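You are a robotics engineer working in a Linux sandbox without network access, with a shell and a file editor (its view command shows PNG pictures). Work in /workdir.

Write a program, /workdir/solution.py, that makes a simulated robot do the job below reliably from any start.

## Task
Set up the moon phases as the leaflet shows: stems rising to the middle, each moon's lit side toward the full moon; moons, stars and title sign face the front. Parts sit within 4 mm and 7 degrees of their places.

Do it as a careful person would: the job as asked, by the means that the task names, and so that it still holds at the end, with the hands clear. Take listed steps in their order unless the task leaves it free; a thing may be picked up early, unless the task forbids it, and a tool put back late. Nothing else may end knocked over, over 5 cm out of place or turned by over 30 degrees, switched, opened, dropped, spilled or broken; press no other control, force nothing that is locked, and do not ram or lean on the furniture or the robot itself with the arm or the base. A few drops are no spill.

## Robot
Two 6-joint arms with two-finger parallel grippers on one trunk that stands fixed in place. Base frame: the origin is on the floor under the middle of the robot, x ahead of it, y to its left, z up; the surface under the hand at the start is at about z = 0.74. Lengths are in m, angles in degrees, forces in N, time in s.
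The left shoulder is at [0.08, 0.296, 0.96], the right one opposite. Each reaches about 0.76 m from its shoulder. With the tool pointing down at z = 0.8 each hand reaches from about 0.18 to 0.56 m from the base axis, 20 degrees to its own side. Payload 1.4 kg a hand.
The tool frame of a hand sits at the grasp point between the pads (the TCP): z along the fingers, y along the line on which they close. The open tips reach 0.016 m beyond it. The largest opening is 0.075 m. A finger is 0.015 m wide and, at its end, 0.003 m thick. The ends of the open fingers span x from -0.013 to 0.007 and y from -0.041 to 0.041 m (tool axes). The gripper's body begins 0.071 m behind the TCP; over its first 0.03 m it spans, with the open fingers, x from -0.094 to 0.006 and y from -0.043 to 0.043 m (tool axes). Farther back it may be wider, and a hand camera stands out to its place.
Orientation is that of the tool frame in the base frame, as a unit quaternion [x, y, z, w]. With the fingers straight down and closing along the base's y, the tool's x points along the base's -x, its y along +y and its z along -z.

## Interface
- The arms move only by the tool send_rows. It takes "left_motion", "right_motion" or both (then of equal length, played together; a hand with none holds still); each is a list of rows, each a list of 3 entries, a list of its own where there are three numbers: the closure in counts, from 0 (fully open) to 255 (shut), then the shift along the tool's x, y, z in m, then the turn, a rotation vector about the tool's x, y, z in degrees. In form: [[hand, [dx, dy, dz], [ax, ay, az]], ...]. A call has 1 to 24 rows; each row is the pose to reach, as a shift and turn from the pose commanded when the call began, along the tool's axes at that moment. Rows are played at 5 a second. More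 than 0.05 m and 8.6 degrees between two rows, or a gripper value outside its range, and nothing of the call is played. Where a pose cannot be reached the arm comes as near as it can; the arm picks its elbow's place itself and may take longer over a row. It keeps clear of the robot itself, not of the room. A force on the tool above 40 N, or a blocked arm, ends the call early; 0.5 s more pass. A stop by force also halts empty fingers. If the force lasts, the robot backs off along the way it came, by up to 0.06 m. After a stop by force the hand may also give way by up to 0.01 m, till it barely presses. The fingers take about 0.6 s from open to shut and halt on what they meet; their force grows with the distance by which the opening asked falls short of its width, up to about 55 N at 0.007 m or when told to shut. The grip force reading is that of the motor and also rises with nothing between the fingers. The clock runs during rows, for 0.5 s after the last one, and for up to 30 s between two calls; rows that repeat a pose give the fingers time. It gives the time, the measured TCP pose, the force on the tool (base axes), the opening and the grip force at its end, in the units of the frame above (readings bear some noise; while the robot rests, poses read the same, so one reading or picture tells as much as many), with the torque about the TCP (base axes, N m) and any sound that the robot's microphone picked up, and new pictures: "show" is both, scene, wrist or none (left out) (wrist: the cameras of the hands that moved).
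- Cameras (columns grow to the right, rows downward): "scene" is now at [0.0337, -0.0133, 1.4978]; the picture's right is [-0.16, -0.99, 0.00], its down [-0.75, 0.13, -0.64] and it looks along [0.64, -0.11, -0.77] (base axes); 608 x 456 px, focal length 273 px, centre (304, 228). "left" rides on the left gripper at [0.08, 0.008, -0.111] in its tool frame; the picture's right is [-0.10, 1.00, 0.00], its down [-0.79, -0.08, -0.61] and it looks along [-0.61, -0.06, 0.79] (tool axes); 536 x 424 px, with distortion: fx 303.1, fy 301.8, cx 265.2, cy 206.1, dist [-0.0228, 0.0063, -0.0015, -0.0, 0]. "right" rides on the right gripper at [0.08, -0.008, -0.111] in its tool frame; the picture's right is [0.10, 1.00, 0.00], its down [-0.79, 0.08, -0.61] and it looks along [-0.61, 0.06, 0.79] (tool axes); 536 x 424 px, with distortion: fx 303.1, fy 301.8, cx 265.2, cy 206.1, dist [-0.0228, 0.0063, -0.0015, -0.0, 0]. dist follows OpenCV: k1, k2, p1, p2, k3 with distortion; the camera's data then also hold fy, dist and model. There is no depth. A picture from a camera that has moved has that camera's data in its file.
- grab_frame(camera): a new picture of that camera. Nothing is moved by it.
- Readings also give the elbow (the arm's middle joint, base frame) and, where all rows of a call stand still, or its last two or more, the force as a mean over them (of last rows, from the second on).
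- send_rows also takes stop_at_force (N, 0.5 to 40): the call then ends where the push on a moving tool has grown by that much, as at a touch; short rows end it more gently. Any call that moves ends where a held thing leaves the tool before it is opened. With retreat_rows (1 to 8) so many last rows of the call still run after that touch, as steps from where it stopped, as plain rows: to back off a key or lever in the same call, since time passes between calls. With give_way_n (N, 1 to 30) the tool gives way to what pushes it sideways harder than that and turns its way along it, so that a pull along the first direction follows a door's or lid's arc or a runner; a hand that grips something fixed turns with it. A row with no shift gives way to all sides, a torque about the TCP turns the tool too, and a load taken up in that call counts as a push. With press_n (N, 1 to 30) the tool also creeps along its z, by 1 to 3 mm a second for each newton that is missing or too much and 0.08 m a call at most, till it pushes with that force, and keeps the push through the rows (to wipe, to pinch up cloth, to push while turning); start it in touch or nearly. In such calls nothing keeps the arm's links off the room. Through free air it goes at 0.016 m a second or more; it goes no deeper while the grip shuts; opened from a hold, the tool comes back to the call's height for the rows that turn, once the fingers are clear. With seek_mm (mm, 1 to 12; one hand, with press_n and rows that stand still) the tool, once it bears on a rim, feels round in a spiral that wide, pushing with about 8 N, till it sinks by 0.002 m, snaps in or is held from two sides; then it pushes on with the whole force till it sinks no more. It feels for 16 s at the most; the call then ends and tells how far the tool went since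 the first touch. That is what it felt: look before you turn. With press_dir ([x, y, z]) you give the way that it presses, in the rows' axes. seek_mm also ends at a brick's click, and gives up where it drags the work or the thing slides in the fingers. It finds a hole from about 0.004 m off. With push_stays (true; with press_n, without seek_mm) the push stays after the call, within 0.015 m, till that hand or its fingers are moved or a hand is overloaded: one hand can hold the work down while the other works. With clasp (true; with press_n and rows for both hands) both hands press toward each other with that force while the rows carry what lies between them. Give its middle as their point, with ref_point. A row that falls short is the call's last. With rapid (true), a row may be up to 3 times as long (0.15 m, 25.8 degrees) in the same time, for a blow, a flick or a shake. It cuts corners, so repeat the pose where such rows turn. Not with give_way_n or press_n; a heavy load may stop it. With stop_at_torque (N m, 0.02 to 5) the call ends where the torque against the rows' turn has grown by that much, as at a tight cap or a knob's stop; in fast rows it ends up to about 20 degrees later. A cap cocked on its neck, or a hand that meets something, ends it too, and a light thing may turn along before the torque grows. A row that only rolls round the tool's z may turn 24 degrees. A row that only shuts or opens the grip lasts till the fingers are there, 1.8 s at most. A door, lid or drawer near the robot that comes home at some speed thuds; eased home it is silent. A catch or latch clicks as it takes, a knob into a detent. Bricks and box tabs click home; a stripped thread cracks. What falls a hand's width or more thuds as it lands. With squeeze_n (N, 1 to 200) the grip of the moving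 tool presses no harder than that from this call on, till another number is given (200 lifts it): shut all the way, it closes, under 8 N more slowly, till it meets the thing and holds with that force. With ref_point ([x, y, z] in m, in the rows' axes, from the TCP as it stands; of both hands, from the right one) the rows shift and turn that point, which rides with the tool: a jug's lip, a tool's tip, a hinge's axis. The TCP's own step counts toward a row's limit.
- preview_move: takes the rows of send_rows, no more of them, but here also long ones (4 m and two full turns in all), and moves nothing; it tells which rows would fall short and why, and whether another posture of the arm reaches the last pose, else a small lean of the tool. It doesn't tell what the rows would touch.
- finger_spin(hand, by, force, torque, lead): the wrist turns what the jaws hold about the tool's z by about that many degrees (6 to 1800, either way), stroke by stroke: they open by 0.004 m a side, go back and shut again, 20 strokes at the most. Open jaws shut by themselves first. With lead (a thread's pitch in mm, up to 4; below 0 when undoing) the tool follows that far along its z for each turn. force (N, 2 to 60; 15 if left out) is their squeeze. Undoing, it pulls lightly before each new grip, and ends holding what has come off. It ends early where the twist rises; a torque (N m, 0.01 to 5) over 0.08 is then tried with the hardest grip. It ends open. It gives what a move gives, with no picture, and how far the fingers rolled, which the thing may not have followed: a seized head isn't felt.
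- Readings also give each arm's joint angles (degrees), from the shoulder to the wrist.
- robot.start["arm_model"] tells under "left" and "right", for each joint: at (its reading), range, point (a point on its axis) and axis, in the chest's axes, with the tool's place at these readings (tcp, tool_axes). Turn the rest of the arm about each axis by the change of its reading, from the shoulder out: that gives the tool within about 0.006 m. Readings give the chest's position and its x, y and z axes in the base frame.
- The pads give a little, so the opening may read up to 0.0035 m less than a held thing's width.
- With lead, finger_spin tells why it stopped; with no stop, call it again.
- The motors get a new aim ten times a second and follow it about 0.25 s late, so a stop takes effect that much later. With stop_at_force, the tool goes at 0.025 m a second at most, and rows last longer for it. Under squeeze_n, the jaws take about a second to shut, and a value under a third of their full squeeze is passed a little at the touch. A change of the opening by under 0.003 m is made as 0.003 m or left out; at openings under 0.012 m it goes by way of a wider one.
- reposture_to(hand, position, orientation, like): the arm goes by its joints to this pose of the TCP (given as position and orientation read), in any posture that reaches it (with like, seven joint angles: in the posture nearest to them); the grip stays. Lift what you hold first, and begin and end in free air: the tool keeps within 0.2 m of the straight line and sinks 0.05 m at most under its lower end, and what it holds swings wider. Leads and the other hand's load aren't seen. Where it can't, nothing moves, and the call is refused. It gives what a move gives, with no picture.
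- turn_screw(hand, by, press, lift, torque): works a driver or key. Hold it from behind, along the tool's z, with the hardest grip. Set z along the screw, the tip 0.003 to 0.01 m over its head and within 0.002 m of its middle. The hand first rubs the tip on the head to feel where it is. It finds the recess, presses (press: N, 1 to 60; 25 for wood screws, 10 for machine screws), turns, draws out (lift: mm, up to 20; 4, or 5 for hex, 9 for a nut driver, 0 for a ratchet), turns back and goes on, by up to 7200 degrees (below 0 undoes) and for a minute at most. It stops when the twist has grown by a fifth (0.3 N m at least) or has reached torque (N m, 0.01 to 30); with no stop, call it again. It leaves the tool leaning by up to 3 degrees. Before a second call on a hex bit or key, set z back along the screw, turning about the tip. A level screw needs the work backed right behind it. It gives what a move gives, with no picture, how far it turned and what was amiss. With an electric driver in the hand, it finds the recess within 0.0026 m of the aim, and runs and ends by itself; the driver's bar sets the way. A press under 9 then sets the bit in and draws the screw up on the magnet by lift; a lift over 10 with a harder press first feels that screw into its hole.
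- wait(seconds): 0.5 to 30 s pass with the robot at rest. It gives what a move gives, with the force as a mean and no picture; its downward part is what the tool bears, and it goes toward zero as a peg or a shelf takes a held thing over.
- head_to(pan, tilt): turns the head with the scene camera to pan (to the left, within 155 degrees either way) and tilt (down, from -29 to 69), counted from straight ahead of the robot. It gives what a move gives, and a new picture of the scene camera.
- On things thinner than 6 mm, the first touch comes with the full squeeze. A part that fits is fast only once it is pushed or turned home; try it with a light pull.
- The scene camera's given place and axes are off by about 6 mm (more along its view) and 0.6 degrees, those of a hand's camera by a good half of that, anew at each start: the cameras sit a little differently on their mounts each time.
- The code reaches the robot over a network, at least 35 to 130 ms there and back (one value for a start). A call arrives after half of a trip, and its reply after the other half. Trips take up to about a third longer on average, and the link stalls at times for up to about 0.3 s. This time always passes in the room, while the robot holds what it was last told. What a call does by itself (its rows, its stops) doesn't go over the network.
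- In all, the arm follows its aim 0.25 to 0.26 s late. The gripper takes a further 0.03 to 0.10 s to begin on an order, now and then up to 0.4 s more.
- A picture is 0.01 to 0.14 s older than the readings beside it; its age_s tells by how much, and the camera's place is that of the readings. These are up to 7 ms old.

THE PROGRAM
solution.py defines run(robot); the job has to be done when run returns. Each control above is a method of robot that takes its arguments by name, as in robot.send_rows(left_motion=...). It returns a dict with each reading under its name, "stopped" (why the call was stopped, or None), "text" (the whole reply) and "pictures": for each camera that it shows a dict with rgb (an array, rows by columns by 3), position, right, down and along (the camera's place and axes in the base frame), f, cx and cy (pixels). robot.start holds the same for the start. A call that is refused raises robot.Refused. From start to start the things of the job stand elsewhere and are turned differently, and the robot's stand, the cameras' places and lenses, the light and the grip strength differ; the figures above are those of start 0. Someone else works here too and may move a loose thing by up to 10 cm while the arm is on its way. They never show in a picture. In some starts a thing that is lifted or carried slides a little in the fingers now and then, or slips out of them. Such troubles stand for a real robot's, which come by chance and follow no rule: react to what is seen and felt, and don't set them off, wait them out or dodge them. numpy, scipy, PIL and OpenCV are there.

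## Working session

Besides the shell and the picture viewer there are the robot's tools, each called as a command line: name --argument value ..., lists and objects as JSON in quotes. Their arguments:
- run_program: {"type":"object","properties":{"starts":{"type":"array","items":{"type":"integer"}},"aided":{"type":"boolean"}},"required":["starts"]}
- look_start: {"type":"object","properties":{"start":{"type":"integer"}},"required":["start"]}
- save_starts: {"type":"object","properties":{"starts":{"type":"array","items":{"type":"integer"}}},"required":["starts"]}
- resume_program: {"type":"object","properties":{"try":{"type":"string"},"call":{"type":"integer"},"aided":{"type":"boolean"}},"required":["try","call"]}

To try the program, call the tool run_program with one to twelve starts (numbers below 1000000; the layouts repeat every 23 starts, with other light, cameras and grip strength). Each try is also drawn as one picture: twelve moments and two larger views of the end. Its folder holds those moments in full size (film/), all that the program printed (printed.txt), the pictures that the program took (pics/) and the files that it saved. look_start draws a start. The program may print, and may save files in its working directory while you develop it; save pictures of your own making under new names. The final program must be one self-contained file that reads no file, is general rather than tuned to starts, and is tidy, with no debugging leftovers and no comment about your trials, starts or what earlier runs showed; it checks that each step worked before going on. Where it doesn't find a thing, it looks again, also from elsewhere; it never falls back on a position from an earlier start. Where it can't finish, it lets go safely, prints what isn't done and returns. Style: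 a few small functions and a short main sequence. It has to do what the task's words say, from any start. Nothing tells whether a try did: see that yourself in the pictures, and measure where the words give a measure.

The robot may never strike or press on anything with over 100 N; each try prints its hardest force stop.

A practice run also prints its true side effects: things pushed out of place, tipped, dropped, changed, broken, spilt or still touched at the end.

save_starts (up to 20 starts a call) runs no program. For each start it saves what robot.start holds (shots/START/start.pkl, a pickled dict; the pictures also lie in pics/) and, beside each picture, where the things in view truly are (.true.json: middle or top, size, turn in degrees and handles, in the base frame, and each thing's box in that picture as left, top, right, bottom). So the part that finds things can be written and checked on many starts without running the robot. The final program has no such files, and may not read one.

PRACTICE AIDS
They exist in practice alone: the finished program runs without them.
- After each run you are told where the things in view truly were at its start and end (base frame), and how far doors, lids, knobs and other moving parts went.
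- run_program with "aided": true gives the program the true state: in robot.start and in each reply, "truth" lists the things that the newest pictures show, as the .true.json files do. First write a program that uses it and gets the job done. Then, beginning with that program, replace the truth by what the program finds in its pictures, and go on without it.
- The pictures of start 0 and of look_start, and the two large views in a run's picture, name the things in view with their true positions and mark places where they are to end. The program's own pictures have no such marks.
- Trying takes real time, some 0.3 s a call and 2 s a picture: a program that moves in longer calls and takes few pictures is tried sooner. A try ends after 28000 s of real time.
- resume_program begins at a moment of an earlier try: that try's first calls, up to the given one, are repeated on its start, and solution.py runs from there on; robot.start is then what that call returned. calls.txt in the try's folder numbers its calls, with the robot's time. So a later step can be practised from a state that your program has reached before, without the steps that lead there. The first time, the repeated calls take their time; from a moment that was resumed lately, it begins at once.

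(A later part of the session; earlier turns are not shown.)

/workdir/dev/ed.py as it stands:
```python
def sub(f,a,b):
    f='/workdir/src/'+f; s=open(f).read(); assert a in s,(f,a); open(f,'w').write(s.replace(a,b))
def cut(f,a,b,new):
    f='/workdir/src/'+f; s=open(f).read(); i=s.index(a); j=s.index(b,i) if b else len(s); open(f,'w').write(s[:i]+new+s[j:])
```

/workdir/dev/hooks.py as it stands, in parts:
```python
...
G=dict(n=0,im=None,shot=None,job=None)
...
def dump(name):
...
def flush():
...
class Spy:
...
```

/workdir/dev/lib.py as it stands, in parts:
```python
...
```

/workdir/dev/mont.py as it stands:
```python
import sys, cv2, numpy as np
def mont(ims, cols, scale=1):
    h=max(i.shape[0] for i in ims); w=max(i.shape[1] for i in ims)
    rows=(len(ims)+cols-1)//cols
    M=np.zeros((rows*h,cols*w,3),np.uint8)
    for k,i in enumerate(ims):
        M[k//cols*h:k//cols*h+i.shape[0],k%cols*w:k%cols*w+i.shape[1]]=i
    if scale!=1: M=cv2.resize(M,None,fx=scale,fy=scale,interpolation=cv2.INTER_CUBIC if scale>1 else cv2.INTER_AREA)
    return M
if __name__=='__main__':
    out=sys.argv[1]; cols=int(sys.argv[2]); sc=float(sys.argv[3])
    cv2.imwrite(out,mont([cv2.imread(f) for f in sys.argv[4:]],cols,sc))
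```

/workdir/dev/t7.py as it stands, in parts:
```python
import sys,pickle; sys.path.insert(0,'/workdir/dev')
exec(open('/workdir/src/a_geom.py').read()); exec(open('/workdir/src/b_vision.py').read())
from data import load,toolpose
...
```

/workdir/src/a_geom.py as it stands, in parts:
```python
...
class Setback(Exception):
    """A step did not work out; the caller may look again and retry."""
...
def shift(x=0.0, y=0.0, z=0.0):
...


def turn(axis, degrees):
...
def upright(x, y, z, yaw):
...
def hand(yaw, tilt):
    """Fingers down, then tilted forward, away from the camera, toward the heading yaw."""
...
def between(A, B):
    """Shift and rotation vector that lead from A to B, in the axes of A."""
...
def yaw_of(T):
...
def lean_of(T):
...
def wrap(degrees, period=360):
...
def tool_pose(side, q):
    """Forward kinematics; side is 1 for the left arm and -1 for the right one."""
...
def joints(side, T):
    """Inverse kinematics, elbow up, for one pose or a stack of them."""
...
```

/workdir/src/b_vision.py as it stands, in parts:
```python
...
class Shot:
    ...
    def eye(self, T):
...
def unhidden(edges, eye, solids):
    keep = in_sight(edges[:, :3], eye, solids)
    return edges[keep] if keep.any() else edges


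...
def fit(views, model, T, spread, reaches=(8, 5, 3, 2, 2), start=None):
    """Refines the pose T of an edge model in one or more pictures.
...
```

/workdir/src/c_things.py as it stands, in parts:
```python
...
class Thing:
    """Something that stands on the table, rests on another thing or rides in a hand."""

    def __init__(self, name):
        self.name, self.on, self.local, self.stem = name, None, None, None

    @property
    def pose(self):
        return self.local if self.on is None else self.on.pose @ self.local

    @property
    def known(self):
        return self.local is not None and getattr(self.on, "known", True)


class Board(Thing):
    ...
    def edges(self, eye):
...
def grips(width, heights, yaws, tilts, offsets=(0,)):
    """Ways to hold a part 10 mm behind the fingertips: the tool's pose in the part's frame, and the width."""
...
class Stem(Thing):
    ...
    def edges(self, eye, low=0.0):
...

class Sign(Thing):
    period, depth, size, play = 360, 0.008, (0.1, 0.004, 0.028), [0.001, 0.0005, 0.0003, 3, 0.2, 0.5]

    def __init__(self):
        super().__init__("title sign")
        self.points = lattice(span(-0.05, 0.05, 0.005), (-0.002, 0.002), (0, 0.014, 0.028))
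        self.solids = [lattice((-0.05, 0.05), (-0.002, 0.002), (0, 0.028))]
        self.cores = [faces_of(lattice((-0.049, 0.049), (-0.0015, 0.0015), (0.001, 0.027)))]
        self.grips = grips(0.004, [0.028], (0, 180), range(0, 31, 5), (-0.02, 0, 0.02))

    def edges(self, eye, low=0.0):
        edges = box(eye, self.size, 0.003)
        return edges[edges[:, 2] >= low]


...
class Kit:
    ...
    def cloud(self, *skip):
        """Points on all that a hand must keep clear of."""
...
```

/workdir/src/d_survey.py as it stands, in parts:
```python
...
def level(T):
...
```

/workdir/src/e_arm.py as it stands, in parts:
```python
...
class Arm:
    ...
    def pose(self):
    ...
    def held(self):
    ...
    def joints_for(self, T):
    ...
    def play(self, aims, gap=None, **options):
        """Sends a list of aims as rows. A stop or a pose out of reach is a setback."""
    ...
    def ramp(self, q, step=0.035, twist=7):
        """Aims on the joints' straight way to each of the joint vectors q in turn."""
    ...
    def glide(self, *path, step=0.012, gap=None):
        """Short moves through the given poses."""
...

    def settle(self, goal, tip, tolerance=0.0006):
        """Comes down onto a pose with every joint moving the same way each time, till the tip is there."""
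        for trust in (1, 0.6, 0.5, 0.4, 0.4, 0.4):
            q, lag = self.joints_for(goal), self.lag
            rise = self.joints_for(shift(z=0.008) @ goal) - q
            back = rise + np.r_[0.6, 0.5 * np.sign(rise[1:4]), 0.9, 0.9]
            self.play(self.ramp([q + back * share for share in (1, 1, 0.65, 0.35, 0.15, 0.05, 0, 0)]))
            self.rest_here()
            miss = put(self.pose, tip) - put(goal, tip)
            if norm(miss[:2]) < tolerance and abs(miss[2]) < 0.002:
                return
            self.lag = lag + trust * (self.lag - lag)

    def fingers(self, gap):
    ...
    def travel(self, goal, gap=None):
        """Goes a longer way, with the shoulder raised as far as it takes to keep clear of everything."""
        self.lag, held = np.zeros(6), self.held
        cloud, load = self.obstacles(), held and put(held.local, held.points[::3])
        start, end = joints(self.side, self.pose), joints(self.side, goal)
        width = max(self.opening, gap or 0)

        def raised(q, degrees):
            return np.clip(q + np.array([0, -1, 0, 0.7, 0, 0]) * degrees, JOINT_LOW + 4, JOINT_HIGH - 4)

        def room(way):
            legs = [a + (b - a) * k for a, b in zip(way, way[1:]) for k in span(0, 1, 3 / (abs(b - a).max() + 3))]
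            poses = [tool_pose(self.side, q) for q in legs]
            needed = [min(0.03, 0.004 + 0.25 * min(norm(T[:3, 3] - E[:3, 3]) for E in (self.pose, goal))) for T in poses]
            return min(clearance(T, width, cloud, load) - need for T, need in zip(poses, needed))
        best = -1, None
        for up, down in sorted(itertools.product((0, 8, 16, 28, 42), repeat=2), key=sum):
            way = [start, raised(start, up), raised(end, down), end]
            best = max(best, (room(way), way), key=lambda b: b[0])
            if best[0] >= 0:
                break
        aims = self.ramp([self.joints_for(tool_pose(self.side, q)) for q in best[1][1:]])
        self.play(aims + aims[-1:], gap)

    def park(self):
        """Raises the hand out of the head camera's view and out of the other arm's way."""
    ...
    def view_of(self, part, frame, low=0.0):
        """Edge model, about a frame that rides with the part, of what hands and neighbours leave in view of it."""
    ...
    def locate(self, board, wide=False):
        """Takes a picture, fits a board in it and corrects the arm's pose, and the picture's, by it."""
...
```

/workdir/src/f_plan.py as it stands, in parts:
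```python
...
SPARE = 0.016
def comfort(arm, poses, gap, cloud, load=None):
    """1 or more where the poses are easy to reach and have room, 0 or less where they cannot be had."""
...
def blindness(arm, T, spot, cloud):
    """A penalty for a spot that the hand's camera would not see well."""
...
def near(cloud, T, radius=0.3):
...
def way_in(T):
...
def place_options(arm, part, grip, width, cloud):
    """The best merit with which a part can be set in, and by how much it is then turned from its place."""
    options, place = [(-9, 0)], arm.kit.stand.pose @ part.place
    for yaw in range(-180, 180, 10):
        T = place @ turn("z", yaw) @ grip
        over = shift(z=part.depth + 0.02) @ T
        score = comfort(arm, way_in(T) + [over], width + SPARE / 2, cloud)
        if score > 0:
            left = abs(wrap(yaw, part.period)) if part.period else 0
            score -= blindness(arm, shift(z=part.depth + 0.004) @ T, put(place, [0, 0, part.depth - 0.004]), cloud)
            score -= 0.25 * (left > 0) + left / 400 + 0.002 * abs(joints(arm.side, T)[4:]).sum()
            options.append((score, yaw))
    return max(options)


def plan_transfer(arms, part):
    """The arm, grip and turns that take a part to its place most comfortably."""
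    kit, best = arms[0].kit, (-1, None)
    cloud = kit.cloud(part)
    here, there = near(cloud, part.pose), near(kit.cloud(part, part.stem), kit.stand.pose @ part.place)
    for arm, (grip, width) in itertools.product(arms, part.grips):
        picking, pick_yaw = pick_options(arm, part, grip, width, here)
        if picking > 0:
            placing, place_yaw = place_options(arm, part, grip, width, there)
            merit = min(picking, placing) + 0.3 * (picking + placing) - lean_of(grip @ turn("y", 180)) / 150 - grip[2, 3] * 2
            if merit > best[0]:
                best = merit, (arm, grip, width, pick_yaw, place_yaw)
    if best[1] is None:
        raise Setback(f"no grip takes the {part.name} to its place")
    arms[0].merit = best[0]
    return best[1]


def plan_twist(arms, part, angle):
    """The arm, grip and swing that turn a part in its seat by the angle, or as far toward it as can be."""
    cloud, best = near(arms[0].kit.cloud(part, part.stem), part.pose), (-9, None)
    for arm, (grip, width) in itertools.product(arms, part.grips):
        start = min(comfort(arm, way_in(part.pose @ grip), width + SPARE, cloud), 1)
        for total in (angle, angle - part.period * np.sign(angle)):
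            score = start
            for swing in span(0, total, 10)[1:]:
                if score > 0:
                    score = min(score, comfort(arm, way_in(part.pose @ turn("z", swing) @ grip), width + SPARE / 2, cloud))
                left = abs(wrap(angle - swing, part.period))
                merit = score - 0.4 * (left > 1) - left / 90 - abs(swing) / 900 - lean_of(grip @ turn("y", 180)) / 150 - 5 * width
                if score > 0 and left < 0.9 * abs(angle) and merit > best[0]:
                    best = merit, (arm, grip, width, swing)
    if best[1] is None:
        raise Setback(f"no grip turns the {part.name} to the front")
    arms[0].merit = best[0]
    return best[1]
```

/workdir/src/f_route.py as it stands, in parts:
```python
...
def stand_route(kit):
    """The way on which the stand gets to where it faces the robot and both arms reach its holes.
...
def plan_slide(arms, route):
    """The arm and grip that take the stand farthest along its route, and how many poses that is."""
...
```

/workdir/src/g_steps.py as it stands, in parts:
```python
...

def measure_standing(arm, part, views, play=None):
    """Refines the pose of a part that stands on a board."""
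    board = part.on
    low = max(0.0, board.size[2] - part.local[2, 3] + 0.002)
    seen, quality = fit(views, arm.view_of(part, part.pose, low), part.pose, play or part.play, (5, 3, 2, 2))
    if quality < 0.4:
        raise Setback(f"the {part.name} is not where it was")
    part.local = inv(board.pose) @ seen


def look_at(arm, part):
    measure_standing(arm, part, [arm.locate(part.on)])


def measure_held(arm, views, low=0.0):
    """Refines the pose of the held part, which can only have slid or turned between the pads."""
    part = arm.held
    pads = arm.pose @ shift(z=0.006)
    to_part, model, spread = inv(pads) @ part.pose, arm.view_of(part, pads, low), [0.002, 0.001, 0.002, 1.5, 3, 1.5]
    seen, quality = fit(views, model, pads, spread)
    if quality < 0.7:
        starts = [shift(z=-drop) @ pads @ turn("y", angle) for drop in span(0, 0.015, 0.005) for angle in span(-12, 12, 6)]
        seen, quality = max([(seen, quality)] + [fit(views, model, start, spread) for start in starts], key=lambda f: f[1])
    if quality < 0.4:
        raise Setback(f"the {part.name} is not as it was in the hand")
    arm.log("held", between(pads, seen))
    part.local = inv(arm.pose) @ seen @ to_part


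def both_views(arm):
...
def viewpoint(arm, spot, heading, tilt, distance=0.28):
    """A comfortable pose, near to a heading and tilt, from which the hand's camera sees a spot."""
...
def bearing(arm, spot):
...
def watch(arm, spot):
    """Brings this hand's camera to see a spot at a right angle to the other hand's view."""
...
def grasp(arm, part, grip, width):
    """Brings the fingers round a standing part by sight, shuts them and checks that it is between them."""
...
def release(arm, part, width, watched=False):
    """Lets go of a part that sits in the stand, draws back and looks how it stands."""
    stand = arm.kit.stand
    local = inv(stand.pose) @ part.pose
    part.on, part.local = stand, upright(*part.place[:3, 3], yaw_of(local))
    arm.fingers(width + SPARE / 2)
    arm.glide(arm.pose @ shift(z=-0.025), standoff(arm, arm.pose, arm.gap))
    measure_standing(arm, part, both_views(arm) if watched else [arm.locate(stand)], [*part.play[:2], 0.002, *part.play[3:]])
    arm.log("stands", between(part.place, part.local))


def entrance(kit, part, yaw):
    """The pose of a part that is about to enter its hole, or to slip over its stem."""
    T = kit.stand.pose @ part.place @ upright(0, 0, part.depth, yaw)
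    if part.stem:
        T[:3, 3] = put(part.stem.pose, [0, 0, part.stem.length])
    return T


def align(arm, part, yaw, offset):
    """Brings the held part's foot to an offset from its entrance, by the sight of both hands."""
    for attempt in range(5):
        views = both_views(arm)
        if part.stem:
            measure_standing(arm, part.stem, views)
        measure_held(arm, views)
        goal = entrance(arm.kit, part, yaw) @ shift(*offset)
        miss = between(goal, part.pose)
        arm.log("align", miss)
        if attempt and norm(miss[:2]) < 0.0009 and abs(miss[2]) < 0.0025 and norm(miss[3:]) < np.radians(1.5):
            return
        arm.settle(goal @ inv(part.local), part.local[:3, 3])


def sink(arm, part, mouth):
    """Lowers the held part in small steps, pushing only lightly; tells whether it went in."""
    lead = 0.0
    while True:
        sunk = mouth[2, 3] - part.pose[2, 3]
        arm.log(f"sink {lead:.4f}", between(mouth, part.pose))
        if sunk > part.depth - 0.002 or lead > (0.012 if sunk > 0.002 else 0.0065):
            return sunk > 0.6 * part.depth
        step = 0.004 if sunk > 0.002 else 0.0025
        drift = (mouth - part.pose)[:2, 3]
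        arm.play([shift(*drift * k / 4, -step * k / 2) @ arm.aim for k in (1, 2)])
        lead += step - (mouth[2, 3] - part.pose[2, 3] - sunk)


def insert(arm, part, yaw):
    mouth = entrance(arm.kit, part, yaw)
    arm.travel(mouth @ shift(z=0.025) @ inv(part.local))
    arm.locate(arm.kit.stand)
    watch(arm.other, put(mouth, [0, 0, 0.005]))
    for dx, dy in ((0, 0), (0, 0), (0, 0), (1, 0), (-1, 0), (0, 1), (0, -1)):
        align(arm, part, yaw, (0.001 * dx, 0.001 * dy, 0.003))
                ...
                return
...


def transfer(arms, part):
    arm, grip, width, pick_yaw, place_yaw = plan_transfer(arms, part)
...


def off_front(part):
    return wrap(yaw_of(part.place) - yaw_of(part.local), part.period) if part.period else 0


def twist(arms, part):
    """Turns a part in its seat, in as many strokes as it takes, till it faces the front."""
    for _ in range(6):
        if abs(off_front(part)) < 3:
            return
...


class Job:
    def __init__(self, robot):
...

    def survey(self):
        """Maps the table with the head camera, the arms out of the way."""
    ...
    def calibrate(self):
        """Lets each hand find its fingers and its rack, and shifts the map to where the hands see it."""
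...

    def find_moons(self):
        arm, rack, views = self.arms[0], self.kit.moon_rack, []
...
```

```bash
cd /workdir; cat > /tmp/e1.py <<'EOF'
exec(open('/workdir/dev/ed.py').read())
sub('b_vision.py','return edges[keep] if keep.any() else edges','return edges[keep] if keep.any() else edges[:1]')
sub('c_things.py','''rides in a hand."""

''','''rides in a hand."""
    lean = 0

''')
sub('c_things.py','''class Sign(Thing):
    period,''','''class Sign(Thing):
    """It goes in leaning to the front, so that the gripper's body clears the moons."""
    lean = 12
    period,''')
sub('c_things.py','grips(0.004, [0.028], (0, 180), range(0, 31, 5), (-0.02, 0, 0.02))','grips(0.004, [0.027], (0, 180), range(0, 31, 5), (-0.02, 0, 0.02))')
sub('f_plan.py','''    for yaw in range(-180, 180, 10):
        T = place @ turn("z", yaw) @ grip
''','''    for yaw in [0] if part.lean else range(-180, 180, 10):
        T = place @ turn("z", yaw) @ turn("x", part.lean) @ grip
''')
sub('f_plan.py','''        start = min(comfort(arm, way_in(part.pose @ grip), width + SPARE, cloud), 1)
''','''        start = min(comfort(arm, way_in(part.pose @ grip), width + SPARE, cloud), 1)
        hidden = min(blindness(arm, part.pose @ grip, put(part.pose, [0, 0, part.middle]), cloud), 1)
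''')
sub('f_plan.py','''                merit = score - 0.4 * (left > 1) - left / 90 - abs(swing) / 900 - lean_of(grip @ turn("y", 180)) / 150 - 5 * width
''','''                merit = (score - 0.4 * (left > 1) - left / 90 - abs(swing) / 900 - 0.3 * hidden
                         - lean_of(grip @ turn("y", 180)) / 150 - 5 * width)
''')
sub('e_arm.py','''        aims = self.ramp([self.joints_for(tool_pose(self.side, q)) for q in best[1][1:]])
''','''        if best[0] < -0.002: print("   tight way", self.name, best[0])
        aims = self.ramp([self.joints_for(tool_pose(self.side, q)) for q in best[1][1:]])
''')
sub('e_arm.py','''    def settle(self''','''    def relax(self):
        """Aims at where the hand is, so that it pushes no more."""
        self.lag = np.zeros(6)
        self.play(self.ramp([joints(self.side, self.read)], 0.008, 3))

    def settle(self''')
cut('g_steps.py','def measure_standing','def measure_held','''def measure_standing(arm, part, views, play=None):
    """Refines the pose of a part that stands on a board, unless it is hidden."""
    board = part.on
    model = arm.view_of(part, part.pose, max(0.0, board.size[2] - part.local[2, 3] + 0.002))
    if sum(len(model(view.eye(part.pose))) for view in views) >= 14:
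        seen, quality = fit(views, model, part.pose, play or part.play, (5, 3, 2, 2))
        if quality < 0.4:
            raise Setback(f"the {part.name} is not where it was")
        part.local = inv(board.pose) @ seen


def look_at(arm, thing):
    view = arm.locate(thing.on or thing)
    if thing.on:
        measure_standing(arm, thing, [view])


''')
sub('g_steps.py','''    T = kit.stand.pose @ part.place @ upright(0, 0, part.depth, yaw)
''','''    T = kit.stand.pose @ part.place @ upright(0, 0, part.depth, yaw) @ turn("x", part.lean)
''')
cut('g_steps.py','def align','def sink','''def align(arm, part, yaw, offset):
    """Brings the held part to a pose given from its entrance, by the sight of both hands."""
    for attempt in range(5):
        views = both_views(arm)
        if part.stem:
            measure_standing(arm, part.stem, views)
        measure_held(arm, views)
        goal = entrance(arm.kit, part, yaw) @ offset
        miss = between(goal, part.pose)
        arm.log("align", miss)
        if attempt and norm(miss[:2]) < 0.0009 and abs(miss[2]) < 0.0025 and norm(miss[3:]) < np.radians(1.5):
            return
        arm.settle(goal @ inv(part.local), part.local[:3, 3])


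''')
cut('g_steps.py','def insert','def transfer','''def plug_in(arm, part, yaw, attempt):
    """One try at getting a pin into its hole or a socket over its stem."""
    aside = shift(*0.001 * np.array([(0, 0), (0, 0), (0, 0), (1, 0), (-1, 0), (0, 1), (0, -1)][attempt]))
    align(arm, part, yaw, aside @ shift(z=0.003))
    mouth = entrance(arm.kit, part, yaw)
    if not sink(arm, part, mouth @ aside):
        return False
    measure_held(arm, both_views(arm), 0 if part.stem else part.depth + 0.002)
    miss = between(mouth, part.pose)
    arm.log("seated", miss)
    return norm(miss[:2]) < 0.005 and miss[2] < -0.5 * part.depth


def slot_in(arm, sign, yaw, attempt):
    """One try at the slot: the sign dips in with one corner, is drawn into the slot's corner and levelled."""
    def at(x, y, z, pitch):
        return turn("x", -sign.lean) @ shift(x / 1000, y / 1000, z / 1000) @ turn("y", pitch) @ turn("x", sign.lean)
    align(arm, sign, yaw, at(-3, 1.9, 6.5, 3))
    mouth, to_tool = entrance(arm.kit, sign, yaw), inv(sign.local)
    for stage in ((-3, 1.9, -2, 3), (4, -4, -3, 3), (3, -3, -9, 0)):
        arm.glide(mouth @ at(*stage) @ to_tool, step=0.003)
        arm.log("slot", between(mouth @ turn("x", -sign.lean), sign.pose))
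    measure_held(arm, both_views(arm), 0.007)
    ends = put(inv(arm.kit.stand.pose @ sign.place) @ sign.pose, [(-0.05, 0, 0), (0.05, 0, 0)])
    print("   ends", ends.ravel() * 1000)
    return abs(ends[:, 1]).max() < 0.003 and ends[:, 2].max() < sign.depth - 0.002


def insert(arm, part, yaw):
    mouth = entrance(arm.kit, part, yaw)
    arm.travel(mouth @ shift(z=0.025) @ inv(part.local))
    arm.locate(arm.kit.stand)
    watch(arm.other, put(mouth, [0, 0, 0.005]))
    for attempt in range(7):
        if (slot_in if part.lean else plug_in)(arm, part, yaw, attempt):
            return
        arm.lag = np.zeros(6)
        arm.glide(shift(z=mouth[2, 3] + 0.015 - part.pose[2, 3]) @ arm.pose, step=0.006)
    raise Setback(f"the {part.name} does not go in")


''')
sub('g_steps.py','''    part.on, part.local = stand, upright(*part.place[:3, 3], yaw_of(local))
    arm.fingers''','''    part.on, part.local = stand, upright(*part.place[:3, 3], yaw_of(local))
    if part.lean:
        arm.relax()
    arm.fingers''')
sub('g_steps.py','abs(off_front(part)) < 3:','abs(off_front(part)) < 3.5:')
sub('g_steps.py','''class Job:''','''def slide(arm, grip, route):
    """Slides the stand along a route with about half its weight taken up, leading it by as much as it trails."""
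    stand, lead = arm.kit.stand, np.zeros(3)
    grasp(arm, stand, grip, stand.size[1])
    try:
        for T in route[:-1:2] + route[-1:] * 2:
            arm.glide(shift(*lead[:2], 0.028) @ T @ turn("z", lead[2]) @ inv(stand.local))
            miss = np.r_[(T - stand.pose)[:2, 3], wrap(yaw_of(T) - yaw_of(stand.pose))]
            print("   slide", miss * [1000, 1000, 1], lead * [1000, 1000, 1])
            lead = np.clip(lead + 0.6 * miss, [-0.04, -0.04, -10], [0.04, 0.04, 10])
            if norm(miss[:2]) > 0.04 or abs(miss[2]) > 15:
                raise Setback("the stand does not follow")
    finally:
        stand.on, stand.local = None, level(stand.pose)
        arm.relax()
        arm.fingers(OPEN)
        arm.glide(arm.pose @ shift(z=-0.05))


class Job:''')
sub('g_steps.py','''    def find_moons''','''    def bring_stand(self):
        for _ in range(6):
            route, gain = stand_route(self.kit)
            print("route", len(route), gain, route[0][:2, 3], yaw_of(route[0]), route[-1][:2, 3], yaw_of(route[-1]))
            if gain < 1.5:
                return
            arm, grip, count = plan_slide(self.arms, route)
            slide(arm, grip, route[:count])
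            self.survey()

    def find_moons''')
EOF
python /tmp/e1.py; cat > solution.py <<'EOF'
exec(open('/workdir/dev/lib.py').read()); exec(open('/workdir/dev/hooks.py').read())
def run(robot):
    job=G['job']=Job(Spy(robot)); kit=job.kit
    try:
        job.survey(); job.calibrate(); job.find_moons(); job.survey(); job.bring_stand(); dump(f'c{G["calls"]}')
    except Setback as e: print('SETBACK',e)
    finally: flush(); dump('end'); print('\n'*3000)
EOF
```

```text
(no output)
```

run_program --starts '[12,13,3,5]'

```text
start 12: the program ran to its end; ended at 258 s after 167 calls; force stops 0; side effects: none; picture: runs/020_start12/film.png
truly, at the start (base frame, m): slate stand middle [0.565, -0.044, 0.753], turned 89.0 degrees; shortest stem middle [0.361, -0.404, 0.769], turned 100.0 degrees; crescent moon middle [0.329, 0.261, 0.783], turned -87.0 degrees; short stem middle [0.415, -0.338, 0.78], turned 100.0 degrees; half moon middle [0.446, 0.322, 0.783], turned 93.0 degrees; tall stem middle [0.499, -0.435, 0.791], turned 100.0 degrees; gibbous moon middle [0.265, 0.328, 0.783], turned -87.0 degrees; tallest stem middle [0.489, -0.381, 0.802], turned 100.0 degrees; full moon middle [0.385, 0.334, 0.783], turned -87.0 degrees; tall stem middle [0.435, -0.447, 0.791], turned 100.0 degrees; gibbous moon middle [0.389, 0.254, 0.783], turned 93.0 degrees; short stem middle [0.479, -0.327, 0.78], turned 100.0 degrees; half moon middle [0.269, 0.248, 0.783], turned 93.0 degrees; shortest stem middle [0.351, -0.35, 0.769], turned 100.0 degrees; crescent moon middle [0.325, 0.341, 0.783], turned -87.0 degrees; star pin middle [0.371, -0.458, 0.772], turned -80.0 degrees
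truly, at the end (base frame, m): slate stand middle [0.459, -0.01, 0.753], turned -96.0 degrees; shortest stem middle [0.361, -0.404, 0.769], turned 100.0 degrees; crescent moon middle [0.329, 0.261, 0.783], turned -87.0 degrees; short stem middle [0.415, -0.338, 0.78], turned 100.0 degrees; half moon middle [0.446, 0.322, 0.783], turned 93.0 degrees; tall stem middle [0.499, -0.435, 0.791], turned 100.0 degrees; gibbous moon middle [0.265, 0.328, 0.783], turned -87.0 degrees; tallest stem middle [0.489, -0.381, 0.802], turned 100.0 degrees; full moon middle [0.385, 0.334, 0.783], turned -87.0 degrees; tall stem middle [0.435, -0.447, 0.791], turned 100.0 degrees; gibbous moon middle [0.389, 0.254, 0.783], turned 93.0 degrees; short stem middle [0.479, -0.327, 0.78], turned 100.0 degrees; half moon middle [0.269, 0.248, 0.783], turned 93.0 degrees; shortest stem middle [0.351, -0.35, 0.769], turned 100.0 degrees; crescent moon middle [0.325, 0.341, 0.783], turned -87.0 degrees; star pin middle [0.371, -0.458, 0.772], turned -80.0 degrees

start 13: the program ran to its end; ended at 119 s after 77 calls; force stops 0; side effects: none; picture: runs/020_start13/film.png
truly, at the start (base frame, m): slate stand middle [0.236, -0.057, 0.753], turned 106.0 degrees; shortest stem middle [0.401, -0.342, 0.769], turned 115.0 degrees; crescent moon middle [0.43, 0.314, 0.783], turned -109.0 degrees; short stem middle [0.436, -0.265, 0.78], turned 115.0 degrees; half moon middle [0.562, 0.328, 0.783], turned 71.0 degrees; tall stem middle [0.542, -0.337, 0.791], turned 115.0 degrees; gibbous moon middle [0.386, 0.389, 0.783], turned 78.0 degrees; tallest stem middle [0.519, -0.287, 0.802], turned 115.0 degrees; full moon middle [0.509, 0.361, 0.783], turned -109.0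 degrees; tall stem middle [0.483, -0.364, 0.791], turned 115.0 degrees; gibbous moon middle [0.484, 0.286, 0.783], turned 71.0 degrees; short stem middle [0.495, -0.237, 0.78], turned 115.0 degrees; half moon middle [0.38, 0.31, 0.783], turned 102.0 degrees; shortest stem middle [0.378, -0.293, 0.769], turned 115.0 degrees; crescent moon middle [0.456, 0.39, 0.783], turned -109.0 degrees; star pin middle [0.424, -0.392, 0.772], turned -65.0 degrees
truly, at the end (base frame, m): slate stand middle [0.326, -0.002, 0.753], turned -95.0 degrees; shortest stem middle [0.401, -0.342, 0.769], turned 115.0 degrees; crescent moon middle [0.43, 0.314, 0.783], turned -109.0 degrees; short stem middle [0.436, -0.265, 0.78], turned 115.0 degrees; half moon middle [0.562, 0.328, 0.783], turned 71.0 degrees; tall stem middle [0.542, -0.337, 0.791], turned 115.0 degrees; gibbous moon middle [0.386, 0.389, 0.783], turned 78.0 degrees; tallest stem middle [0.519, -0.287, 0.802], turned 115.0 degrees; full moon middle [0.509, 0.361, 0.783], turned -109.0 degrees; tall stem middle [0.483, -0.364, 0.791], turned 115.0 degrees; gibbous moon middle [0.484, 0.286, 0.783], turned 71.0 degrees; short stem middle [0.495, -0.237, 0.78], turned 115.0 degrees; half moon middle [0.38, 0.31, 0.783], turned 102.0 degrees; shortest stem middle [0.378, -0.293, 0.769], turned 115.0 degrees; crescent moon middle [0.456, 0.39, 0.783], turned -109.0 degrees; star pin middle [0.424, -0.392, 0.772], turned -65.0 degrees

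start 3: the program ran to its end; ended at 95 s after 58 calls; force stops 0; side effects: none; picture: runs/020_start3/film.png
truly, at the start (base frame, m): slate stand middle [0.558, -0.003, 0.753], turned -78.0 degrees; shortest stem middle [0.542, -0.321, 0.769], turned 61.0 degrees; crescent moon middle [0.391, 0.325, 0.783], turned -113.0 degrees; short stem middle [0.626, -0.305, 0.78], turned 61.0 degrees; half moon middle [0.523, 0.328, 0.783], turned 67.0 degrees; tall stem middle [0.628, -0.433, 0.791], turned 61.0 degrees; gibbous moon middle [0.363, 0.413, 0.783], turned -113.0 degrees; tallest stem middle [0.656, -0.385, 0.802], turned 61.0 degrees; full moon middle [0.474, 0.365, 0.783], turned -113.0 degrees; tall stem middle [0.572, -0.401, 0.791], turned 61.0 degrees; gibbous moon middle [0.442, 0.292, 0.783], turned 67.0 degrees; short stem middle [0.683, -0.337, 0.78], turned 61.0 degrees; half moon middle [0.332, 0.339, 0.783], turned 67.0 degrees; shortest stem middle [0.569, -0.273, 0.769], turned 61.0 degrees; crescent moon middle [0.422, 0.398, 0.783], turned -113.0 degrees; star pin middle [0.515, -0.369, 0.772], turned -119.0 degrees
truly, at the end (base frame, m): slate stand middle [0.398, 0.056, 0.753], turned -62.0 degrees; shortest stem middle [0.542, -0.321, 0.769], turned 61.0 degrees; crescent moon middle [0.391, 0.325, 0.783], turned -113.0 degrees; short stem middle [0.626, -0.305, 0.78], turned 61.0 degrees; half moon middle [0.523, 0.328, 0.783], turned 67.0 degrees; tall stem middle [0.628, -0.433, 0.791], turned 61.0 degrees; gibbous moon middle [0.363, 0.413, 0.783], turned -113.0 degrees; tallest stem middle [0.656, -0.385, 0.802], turned 61.0 degrees; full moon middle [0.474, 0.365, 0.783], turned -113.0 degrees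; tall stem middle [0.572, -0.401, 0.791], turned 61.0 degrees; gibbous moon middle [0.442, 0.292, 0.783], turned 67.0 degrees; short stem middle [0.683, -0.337, 0.78], turned 61.0 degrees; half moon middle [0.332, 0.339, 0.783], turned 67.0 degrees; shortest stem middle [0.569, -0.273, 0.769], turned 61.0 degrees; crescent moon middle [0.422, 0.398, 0.783], turned -113.0 degrees; star pin middle [0.515, -0.369, 0.772], turned -119.0 degrees

start 5: the program ran to its end; ended at 63 s after 39 calls; force stops 0; side effects: none; picture: runs/020_start5/film.png
truly, at the start (base frame, m): slate stand middle [0.398, 0.085, 0.753], turned -17.0 degrees; shortest stem middle [0.466, -0.343, 0.769], turned 65.0 degrees; crescent moon middle [0.4, 0.262, 0.783], turned -94.0 degrees; short stem middle [0.548, -0.321, 0.78], turned 65.0 degrees; half moon middle [0.524, 0.308, 0.783], turned 86.0 degrees; tall stem middle [0.561, -0.448, 0.791], turned 65.0 degrees; gibbous moon middle [0.346, 0.337, 0.783], turned -94.0 degrees; tallest stem middle [0.584, -0.398, 0.802], turned 65.0 degrees; full moon middle [0.466, 0.327, 0.783], turned -94.0 degrees; tall stem middle [0.502, -0.421, 0.791], turned 65.0 degrees; gibbous moon middle [0.459, 0.248, 0.783], turned 86.0 degrees; short stem middle [0.607, -0.348, 0.78], turned 65.0 degrees; half moon middle [0.34, 0.257, 0.783], turned 86.0 degrees; crescent moon middle [0.407, 0.342, 0.783], turned -94.0 degrees; star pin middle [0.443, -0.393, 0.772], turned -115.0 degrees; star pin middle [0.525, -0.371, 0.772], turned -115.0 degrees
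truly, at the end (base frame, m): slate stand middle [0.376, 0.005, 0.753], turned -66.0 degrees; shortest stem middle [0.466, -0.343, 0.769], turned 65.0 degrees; crescent moon middle [0.4, 0.262, 0.783], turned -94.0 degrees; short stem middle [0.548, -0.321, 0.78], turned 65.0 degrees; half moon middle [0.524, 0.308, 0.783], turned 86.0 degrees; tall stem middle [0.561, -0.448, 0.791], turned 65.0 degrees; gibbous moon middle [0.346, 0.337, 0.783], turned -94.0 degrees; tallest stem middle [0.584, -0.398, 0.802], turned 65.0 degrees; full moon middle [0.466, 0.327, 0.783], turned -94.0 degrees; tall stem middle [0.502, -0.421, 0.791], turned 65.0 degrees; gibbous moon middle [0.459, 0.248, 0.783], turned 86.0 degrees; short stem middle [0.607, -0.348, 0.78], turned 65.0 degrees; half moon middle [0.34, 0.257, 0.783], turned 86.0 degrees; shortest stem middle [0.489, -0.294, 0.769], turned 65.0 degrees; crescent moon middle [0.407, 0.342, 0.783], turned -94.0 degrees; star pin middle [0.443, -0.393, 0.772], turned -115.0 degrees
```

```bash
cd /workdir; grep -v '^$' runs/020_start12/printed.txt | grep -v "stand q" | cut -c1-110 | awk 'NR>8' | head -120
```

```text
  [9] r grasp [ 0.6  3.5 31.9 -1.  -0.1  0.5]
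  [10] r grasp [-4.6 -1.7 -1.1 -0.2  0.   0.1]
  [11] r grasp [ 1.1 -1.2  1.4  0.6 -0.1  0.2]
  [12] r grasp [-0.1  0.6  0.6 -0.1 -0.3 -0.3]
   opening 0.064
  [13] r in hand [-0.2 -0.   0.5 -0.5  0.1  0.2]
   slide [ 0.14  0.69 -0.13] [0. 0. 0.]
   slide [-15.64   2.58   0.51] [ 0.09  0.42 -0.08]
   slide [-14.79  10.38   3.77] [-9.3   1.96  0.23]
   slide [ 1.84 10.41  1.35] [-18.17   8.19   2.49]
   slide [-2.62 19.22  2.77] [-17.07  14.44   3.3 ]
   slide [ 1.92 13.79  3.47] [-18.64  25.97   4.96]
   slide [-16.78  18.34  -0.21] [-17.49  34.25   7.04]
   slide [-19.23  13.49   0.25] [-27.55  40.     6.92]
   slide [-6.98  1.44 -1.52] [-39.09  40.     7.07]
route 36 20.38978358623806 [0.44 0.02] 134.07346691128794 [ 0.47 -0.03] -95.92653308871206
  [15] l grasp [ 2.2  1.  30.2  0.3  0.5 -0.4]
  [16] l grasp [-1.1 -0.5 -3.9 -0.6 -0.4 -0.1]
  [17] l grasp [ 0.4 -1.7  1.  -0.3  0.   0.2]
  [18] l grasp [ 0.8 -0.2  1.5  0.1 -0.   0.1]
   opening 0.064
  [19] l in hand [ 0.9 -0.  -0.2  0.1 -0.1 -0.1]
   slide [ 0.43 -0.31  0.  ] [0. 0. 0.]
   slide [-20.22   9.93   5.3 ] [ 0.26 -0.19  0.  ]
   slide [-3.81 10.62  0.4 ] [-11.88   5.77   3.18]
   slide [ 5.17  1.03 -0.54] [-14.16  12.14   3.42]
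   slide [ 9.67 -8.2   1.08] [-11.06  12.75   3.1 ]
   slide [  9.91 -10.71  -1.99] [-5.26  7.83  3.75]
   slide [ 8.65 -7.62  0.76] [0.69 1.41 2.55]
   slide [ 8.24 -3.57  3.33] [ 5.87 -3.16  3.01]
   slide [19.43  8.68 -0.66] [10.82 -5.3   5.01]
   slide [23.6   9.96  1.45] [22.48 -0.09  4.61]
   slide [16.74 16.4   0.15] [36.64  5.88  5.48]
   slide [21.8   6.47  3.3 ] [40.   15.72  5.57]
   slide [-14.86  -4.63  -0.47] [40.   19.61  7.55]
   slide [-21.36 -22.78   0.3 ] [31.08 16.83  7.27]
   slide [-16.05 -35.88  -4.9 ] [18.27  3.16  7.45]
   slide [-13.33 -36.08  -7.18] [  8.64 -18.36   4.51]
   slide [-15.74 -18.75  -5.22] [  0.64 -40.     0.2 ]
   slide [-20.64  -7.54  -4.18] [ -8.8  -40.    -2.93]
route 5 13.134088651742669 [0.51 0.03] -101.54920903155895 [ 0.47 -0.03] -96.54920903155895
  [21] l grasp [ 0.  -2.1 28.7  0.   0.1 -0.1]
  [22] l grasp [ 0.3 -0.8  2.3  0.5  0.4 -0.2]
   opening 0.0644
  [23] l in hand [ 0.7 -0.3  0.5 -0.4  0.2  0.1]
   slide [ 3.48 -1.98 -0.13] [0. 0. 0.]
   slide [ -8.59 -27.96  -0.5 ] [ 2.09 -1.19 -0.08]
   slide [ -4.68 -24.27   0.38] [ -3.06 -17.96  -0.38]
   slide [  0.13 -16.21  -0.49] [ -5.87 -32.52  -0.15]
route 2 2.80642244820247 [ 0.47 -0.01] -96.1299509241654 [ 0.47 -0.03] -96.1299509241654
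  [25] l grasp [ 1.7 -2.1 30.3 -0.1  0.5  0.2]
  [26] l grasp [ 0.   0.4  0.1  0.6  0.2 -0.2]
   opening 0.0644
  [27] l in hand [ 0.1 -0.3  0.2 -0.7  0.2  0.1]
   slide [ 0.96 -0.8  -0.05] [0. 0. 0.]
   slide [  1.05 -14.44  -0.34] [ 0.57 -0.48 -0.03]
   slide [  0.55 -13.68  -0.04] [ 1.21 -9.14 -0.23]
route 2 2.8115687705789485 [ 0.47 -0.01] -96.12809353648987 [ 0.47 -0.03] -96.12809353648987
  [29] l grasp [ 1.  -3.8 30.8  0.4  0.5  0.2]
  [30] l grasp [ 0.4  2.   0.8  0.4  0.1 -0.1]
  [31] l grasp [-0.6  0.4 -0.8 -0.2 -0.   0. ]
   opening 0.064
  [32] l in hand [ 0.6 -0.1  2.1 -0.  -0.1 -0.3]
   slide [ 0.97 -1.17  0.03] [0. 0. 0.]
   slide [  1.02 -14.29   0.  ] [ 0.58 -0.7   0.02]
   slide [  0.2  -13.13   0.34] [ 1.19 -9.27  0.02]
route 2 2.849717384219348 [ 0.47 -0.01] -96.14979352298496 [ 0.47 -0.03] -96.14979352298496
  [34] l grasp [-1.  -3.2 28.7 -0.1  0.2  0.3]
  [35] l grasp [-0.1 -0.1  0.6  0.6  0.2 -0.1]
   opening 0.0644
  [36] l in hand [ 0.3 -0.3  0.9 -0.7  0.1 -0. ]
   slide [ 0.85 -0.64 -0.06] [0. 0. 0.]
   slide [  1.06 -13.97  -0.36] [ 0.51 -0.38 -0.04]
   slide [  0.55 -13.75  -0.21] [ 1.15 -8.77 -0.25]
```

```bash
cd /workdir; cat > /tmp/e1.py <<'EOF'
exec(open('/workdir/dev/ed.py').read())
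cut('g_steps.py','def slide','    finally:','''def slide(arm, grip, route):
    """Slides the stand along a route with part of its weight taken up, leading it by as much as it trails."""
    stand, lead = arm.kit.stand, np.zeros(3)

    def short_of(T):
        return np.r_[(T - stand.pose)[:2, 3], wrap(yaw_of(T) - yaw_of(stand.pose))]
    grasp(arm, stand, grip, stand.size[1])
    try:
        for T in route[:-1:2] + route[-1:] * 4:
            if T is route[-1] and (abs(short_of(T)) < [0.005, 0.005, 2]).all():
                break
            x, y, yaw = np.clip(lead + 0.5 * short_of(T), [-0.045, -0.045, -10], [0.045, 0.045, 10])
            arm.glide(shift(x, y, 0.031) @ T @ turn("z", yaw) @ inv(stand.local))
            print("   slide", short_of(T) * [1000, 1000, 1], lead * [1000, 1000, 1])
            lead = np.clip(lead + 0.6 * short_of(T), [-0.035, -0.035, -8], [0.035, 0.035, 8])
            if (abs(short_of(T)) > [0.04, 0.04, 15]).any():
                raise Setback("the stand does not follow")
''')
sub('g_steps.py','if gain < 1.5:','if gain < 1.5 or len(route) < 3:')
cut('g_steps.py','def transfer','def off_front','''def pick(arms, part):
    arm, grip, width, yaw = plan_transfer(arms, part)
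    print(part.name, arm.name, width, "tilt", round(lean_of(grip @ turn("y", 180))), grip[:3, 3], yaw, arms[0].merit)
    part.local = part.local @ turn("z", yaw)
    grasp(arm, part, grip, width)
    arm.glide(shift(z=0.035) @ arm.pose, step=0.006)


def place(arm, part):
    kit, width = arm.kit, arm.opening
    merit, yaw = place_options(arm, part, inv(part.local), width, near(kit.cloud(part, part.stem), kit.stand.pose @ part.place))
    print("   place", yaw, merit)
    insert(arm, part, yaw)
    release(arm, part, width, watched=True)


''')
sub('f_plan.py','''placing, place_yaw = place_options(arm, part, grip, width, there)''','''placing = place_options(arm, part, grip, width, there)[0]''')
sub('f_plan.py','(arm, grip, width, pick_yaw, place_yaw)','(arm, grip, width, pick_yaw)')
sub('f_plan.py','The arm, grip and turns that take','The arm, grip, width and turn that take')
open('/workdir/src/g_steps.py','a').write('''
    def set_part(self, part):
        if part.on in self.kit.boards[1:]:
            pick(self.arms, part)
        if part.on in self.arms:
            place(part.on, part)
        twist(self.arms, part)

    def inspect(self):
        """Looks at the stand with both hands and measures every part on it."""
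        stand = self.kit.stand
        for arm in self.arms:
            arm.park()
        for arm in self.arms:
            spot = put(stand.pose, [-0.08 * arm.side, 0, 0.07])
            arm.travel(viewpoint(arm, spot, bearing(arm, spot), 5, 0.25), OPEN)
        views = both_views(self.arms[0])
        for part in self.kit.parts:
            if part.on is stand:
                measure_standing(self.arms[0], part, views, [*part.play[:2], 0.002, *part.play[3:]])
                self.arms[0].log("final " + part.name, between(part.place, part.local))

    def recover(self):
        for arm in self.arms:
            arm.lag = np.zeros(6)
            if arm.held and arm.opening < 0.001:
                raise Lost(f"the {arm.held.name} is lost")
            if not arm.held:
                arm.fingers(max(arm.gap, arm.opening + 0.008))
                arm.glide(arm.pose @ shift(z=-0.03))
        self.survey()

    def persist(self, step, *args):
        for attempt in range(3):
            try:
                return step(*args)
            except Setback as setback:
                print("SETBACK", setback)
                self.recover()
        raise Lost("giving up")


class Lost(Exception):
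    pass
''')
EOF
python /tmp/e1.py; cat >> dev/hooks.py <<'EOF'
import builtins
SUM=[]
def print(*a,**k):
    builtins.print(*a,**k)
    t=' '.join(map(str,a))
    if t.startswith(('SETBACK','LOST','CHECK')): SUM.append(f'[{G["n"]}/{G["calls"]}] '+t[:150])
def check(job):
    seen=[]
    for a in job.arms: seen+=job.robot.grab_frame(camera=a.name).get('truth',[])
    if not seen: return
    a=job.arms[1]; job.arms[0].park(); spot=put(job.kit.stand.pose,[0.1,-0.02,0.02])
    a.travel(viewpoint(a,spot,yaw_of(job.kit.stand.pose)+90,0,0.19),OPEN); seen+=job.robot.grab_frame(camera=a.name).get('truth',[])
    st=[t for t in seen if t['name']=='slate stand'][0]; S=upright(*st['centre'][:2],TABLE,st['yaw']); out=[]
    for p in job.kit.parts:
        mid={Stem:lambda:p.length/2,Moon:lambda:0.0295,Star:lambda:0.028,Sign:lambda:0.014}[type(p)]()
        key={Stem:'stem',Moon:p.name,Star:'star',Sign:'sign'}[type(p)]; want=put(S@p.place,[0,0,mid])
        c=[t for t in seen if key in t['name'] and 'rack' not in t['name']]
        if not c: out.append(p.name+' unseen'); continue
        t=min(c,key=lambda t:norm(t['centre']-want)); d=norm(t['centre']-want)*1000
        y=wrap(t['yaw']-st['yaw'],360 if p is job.kit.sign else 180) if p.period else 0
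        if d>2.5 or abs(y)>3 or t['tilt']>2: out.append(f'{p.name} {d:.1f}mm yaw {y:.0f} tilt {t["tilt"]}')
    print('CHECK',out or 'all fine')
def finish():
    flush(); dump('end'); builtins.print('\n'*3000); builtins.print('\n'.join(SUM[-8:]))
def whole(job,parts=None):
    kit=job.kit
    try:
        if parts is None:
            job.survey(); job.calibrate(); job.persist(job.find_moons); job.survey(); job.persist(job.bring_stand); dump(f'c{G["calls"]}'); parts=kit.parts
        for p in parts: job.persist(job.set_part,p); dump(f'c{G["calls"]}')
        job.persist(job.inspect); check(job)
        for a in job.arms: a.park()
    except (Setback,Lost) as e: print('LOST',e)
    finally: finish()
EOF
cat > solution.py <<'EOF'
exec(open('/workdir/dev/lib.py').read()); exec(open('/workdir/dev/hooks.py').read())
def run(robot):
    G['job']=Job(Spy(robot)); whole(G['job'])
EOF
cp solution.py dev/sol_whole.py
```

```text
(no output)
```

run_program --starts '[0,9]' --aided true

```text
start 0: the program ran to its end; ended at 307 s after 217 calls; force stops 0; side effects: none; picture: runs/021_start0/film.png
truly, at the start (base frame, m): slate stand middle [0.512, -0.054, 0.753], turned -82.0 degrees; shortest stem middle [0.482, -0.375, 0.769], turned 75.0 degrees; crescent moon middle [0.483, 0.268, 0.783], turned -63.0 degrees; short stem middle [0.559, -0.339, 0.78], turned 75.0 degrees; tall stem middle [0.593, -0.462, 0.791], turned 75.0 degrees; gibbous moon middle [0.398, 0.304, 0.783], turned -63.0 degrees; tallest stem middle [0.608, -0.409, 0.802], turned 75.0 degrees; full moon middle [0.505, 0.358, 0.783], turned -63.0 degrees; tall stem middle [0.531, -0.445, 0.791], turned 75.0 degrees; gibbous moon middle [0.541, 0.287, 0.783], turned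 117.0 degrees; short stem middle [0.622, -0.356, 0.78], turned 75.0 degrees; half moon middle [0.434, 0.232, 0.783], turned 117.0 degrees; shortest stem middle [0.497, -0.322, 0.769], turned 75.0 degrees; crescent moon middle [0.447, 0.34, 0.783], turned -63.0 degrees; star pin middle [0.468, -0.428, 0.772], turned -105.0 degrees; star pin middle [0.545, -0.392, 0.772], turned -105.0 degrees
truly, at the end (base frame, m): slate stand middle [0.412, 0.021, 0.753], turned -69.0 degrees; shortest stem middle [0.482, -0.375, 0.769], turned 75.0 degrees; crescent moon middle [0.483, 0.268, 0.783], turned -63.0 degrees; short stem middle [0.457, -0.069, 0.784], turned 112.0 degrees; half moon middle [0.555, 0.391, 0.783], turned -2.0 degrees; tall stem middle [0.403, 0.071, 0.795], turned 141.0 degrees; gibbous moon middle [0.398, 0.304, 0.783], turned -63.0 degrees; tallest stem middle [0.421, 0.025, 0.806], turned 132.0 degrees; full moon middle [0.505, 0.358, 0.783], turned -63.0 degrees; tall stem middle [0.44, -0.022, 0.795], turned 131.0 degrees; gibbous moon middle [0.541, 0.287, 0.783], turned 117.0 degrees; short stem middle [0.556, -0.39, 0.762], turned -143.0 degrees; half moon middle [0.434, 0.232, 0.783], turned 117.0 degrees; shortest stem middle [0.496, -0.322, 0.769], turned 75.0 degrees; crescent moon middle [0.447, 0.34, 0.783], turned -63.0 degrees; star pin middle [0.468, -0.428, 0.772], turned -105.0 degrees




















































































































































































































































































































































































































































































































































































































































































































































































































































































































































































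






















































































































































































































































































































































































































































































































































































































































































































































































































































































































































































































































































































































































































































































































































































































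[80/215] SETBACK the right arm was stopped: stopped in row 4 (right hand): the held thing left the tool; the commanded pose is now the measured one
[80/217] LOST the 72 mm stem is lost

start 9: the program ran to its end; ended at 88 s after 54 calls; force stops 0; side effects: none; picture: runs/021_start9/film.png
truly, at the start (base frame, m): slate stand middle [0.338, 0.187, 0.753], turned -75.0 degrees; shortest stem middle [0.409, -0.365, 0.769], turned 118.0 degrees; crescent moon middle [0.551, 0.273, 0.783], turned 176.0 degrees; short stem middle [0.44, -0.286, 0.78], turned 118.0 degrees; half moon middle [0.655, 0.346, 0.783], turned 91.0 degrees; tall stem middle [0.55, -0.351, 0.791], turned 118.0 degrees; gibbous moon middle [0.475, 0.358, 0.783], turned -89.0 degrees; tallest stem middle [0.523, -0.303, 0.802], turned 118.0 degrees; full moon middle [0.595, 0.36, 0.783], turned -89.0 degrees; tall stem middle [0.492, -0.382, 0.791], turned 118.0 degrees; gibbous moon middle [0.606, 0.288, 0.783], turned 124.0 degrees; short stem middle [0.497, -0.255, 0.78], turned 118.0 degrees; half moon middle [0.476, 0.278, 0.783], turned 91.0 degrees; shortest stem middle [0.383, -0.317, 0.769], turned 118.0 degrees; crescent moon middle [0.54, 0.351, 0.783], turned 108.0 degrees; star pin middle [0.435, -0.413, 0.772], turned -62.0 degrees
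truly, at the end (base frame, m): slate stand middle [0.34, -0.004, 0.753], turned -90.0 degrees; shortest stem middle [0.409, -0.365, 0.769], turned 118.0 degrees; crescent moon middle [0.551, 0.273, 0.783], turned 176.0 degrees; short stem middle [0.44, -0.286, 0.78], turned 118.0 degrees; half moon middle [0.655, 0.346, 0.783], turned 91.0 degrees; tall stem middle [0.55, -0.351, 0.791], turned 118.0 degrees; gibbous moon middle [0.475, 0.358, 0.783], turned -89.0 degrees; tallest stem middle [0.42, -0.08, 0.744], turned -146.0 degrees; full moon middle [0.595, 0.36, 0.783], turned -89.0 degrees; tall stem middle [0.492, -0.382, 0.791], turned 118.0 degrees; gibbous moon middle [0.606, 0.288, 0.783], turned 124.0 degrees; short stem middle [0.497, -0.255, 0.78], turned 118.0 degrees; half moon middle [0.476, 0.278, 0.783], turned 91.0 degrees; shortest stem middle [0.383, -0.317, 0.769], turned 118.0 degrees; crescent moon middle [0.54, 0.351, 0.783], turned 108.0 degrees; star pin middle [0.435, -0.413, 0.772], turned -62.0 degrees



































































































































































































































































































































































































































































































































































































































































































































































































































































































































































































































































































































































































































































































































































































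







































































































































































































































































































































































































































































































































































































































































































































































































































































































































































































[15/52] SETBACK the right arm was stopped: stopped in row 12 (right hand): the held thing left the tool; the commanded pose is now the measured one
[15/54] LOST the 116 mm stem is lost
```

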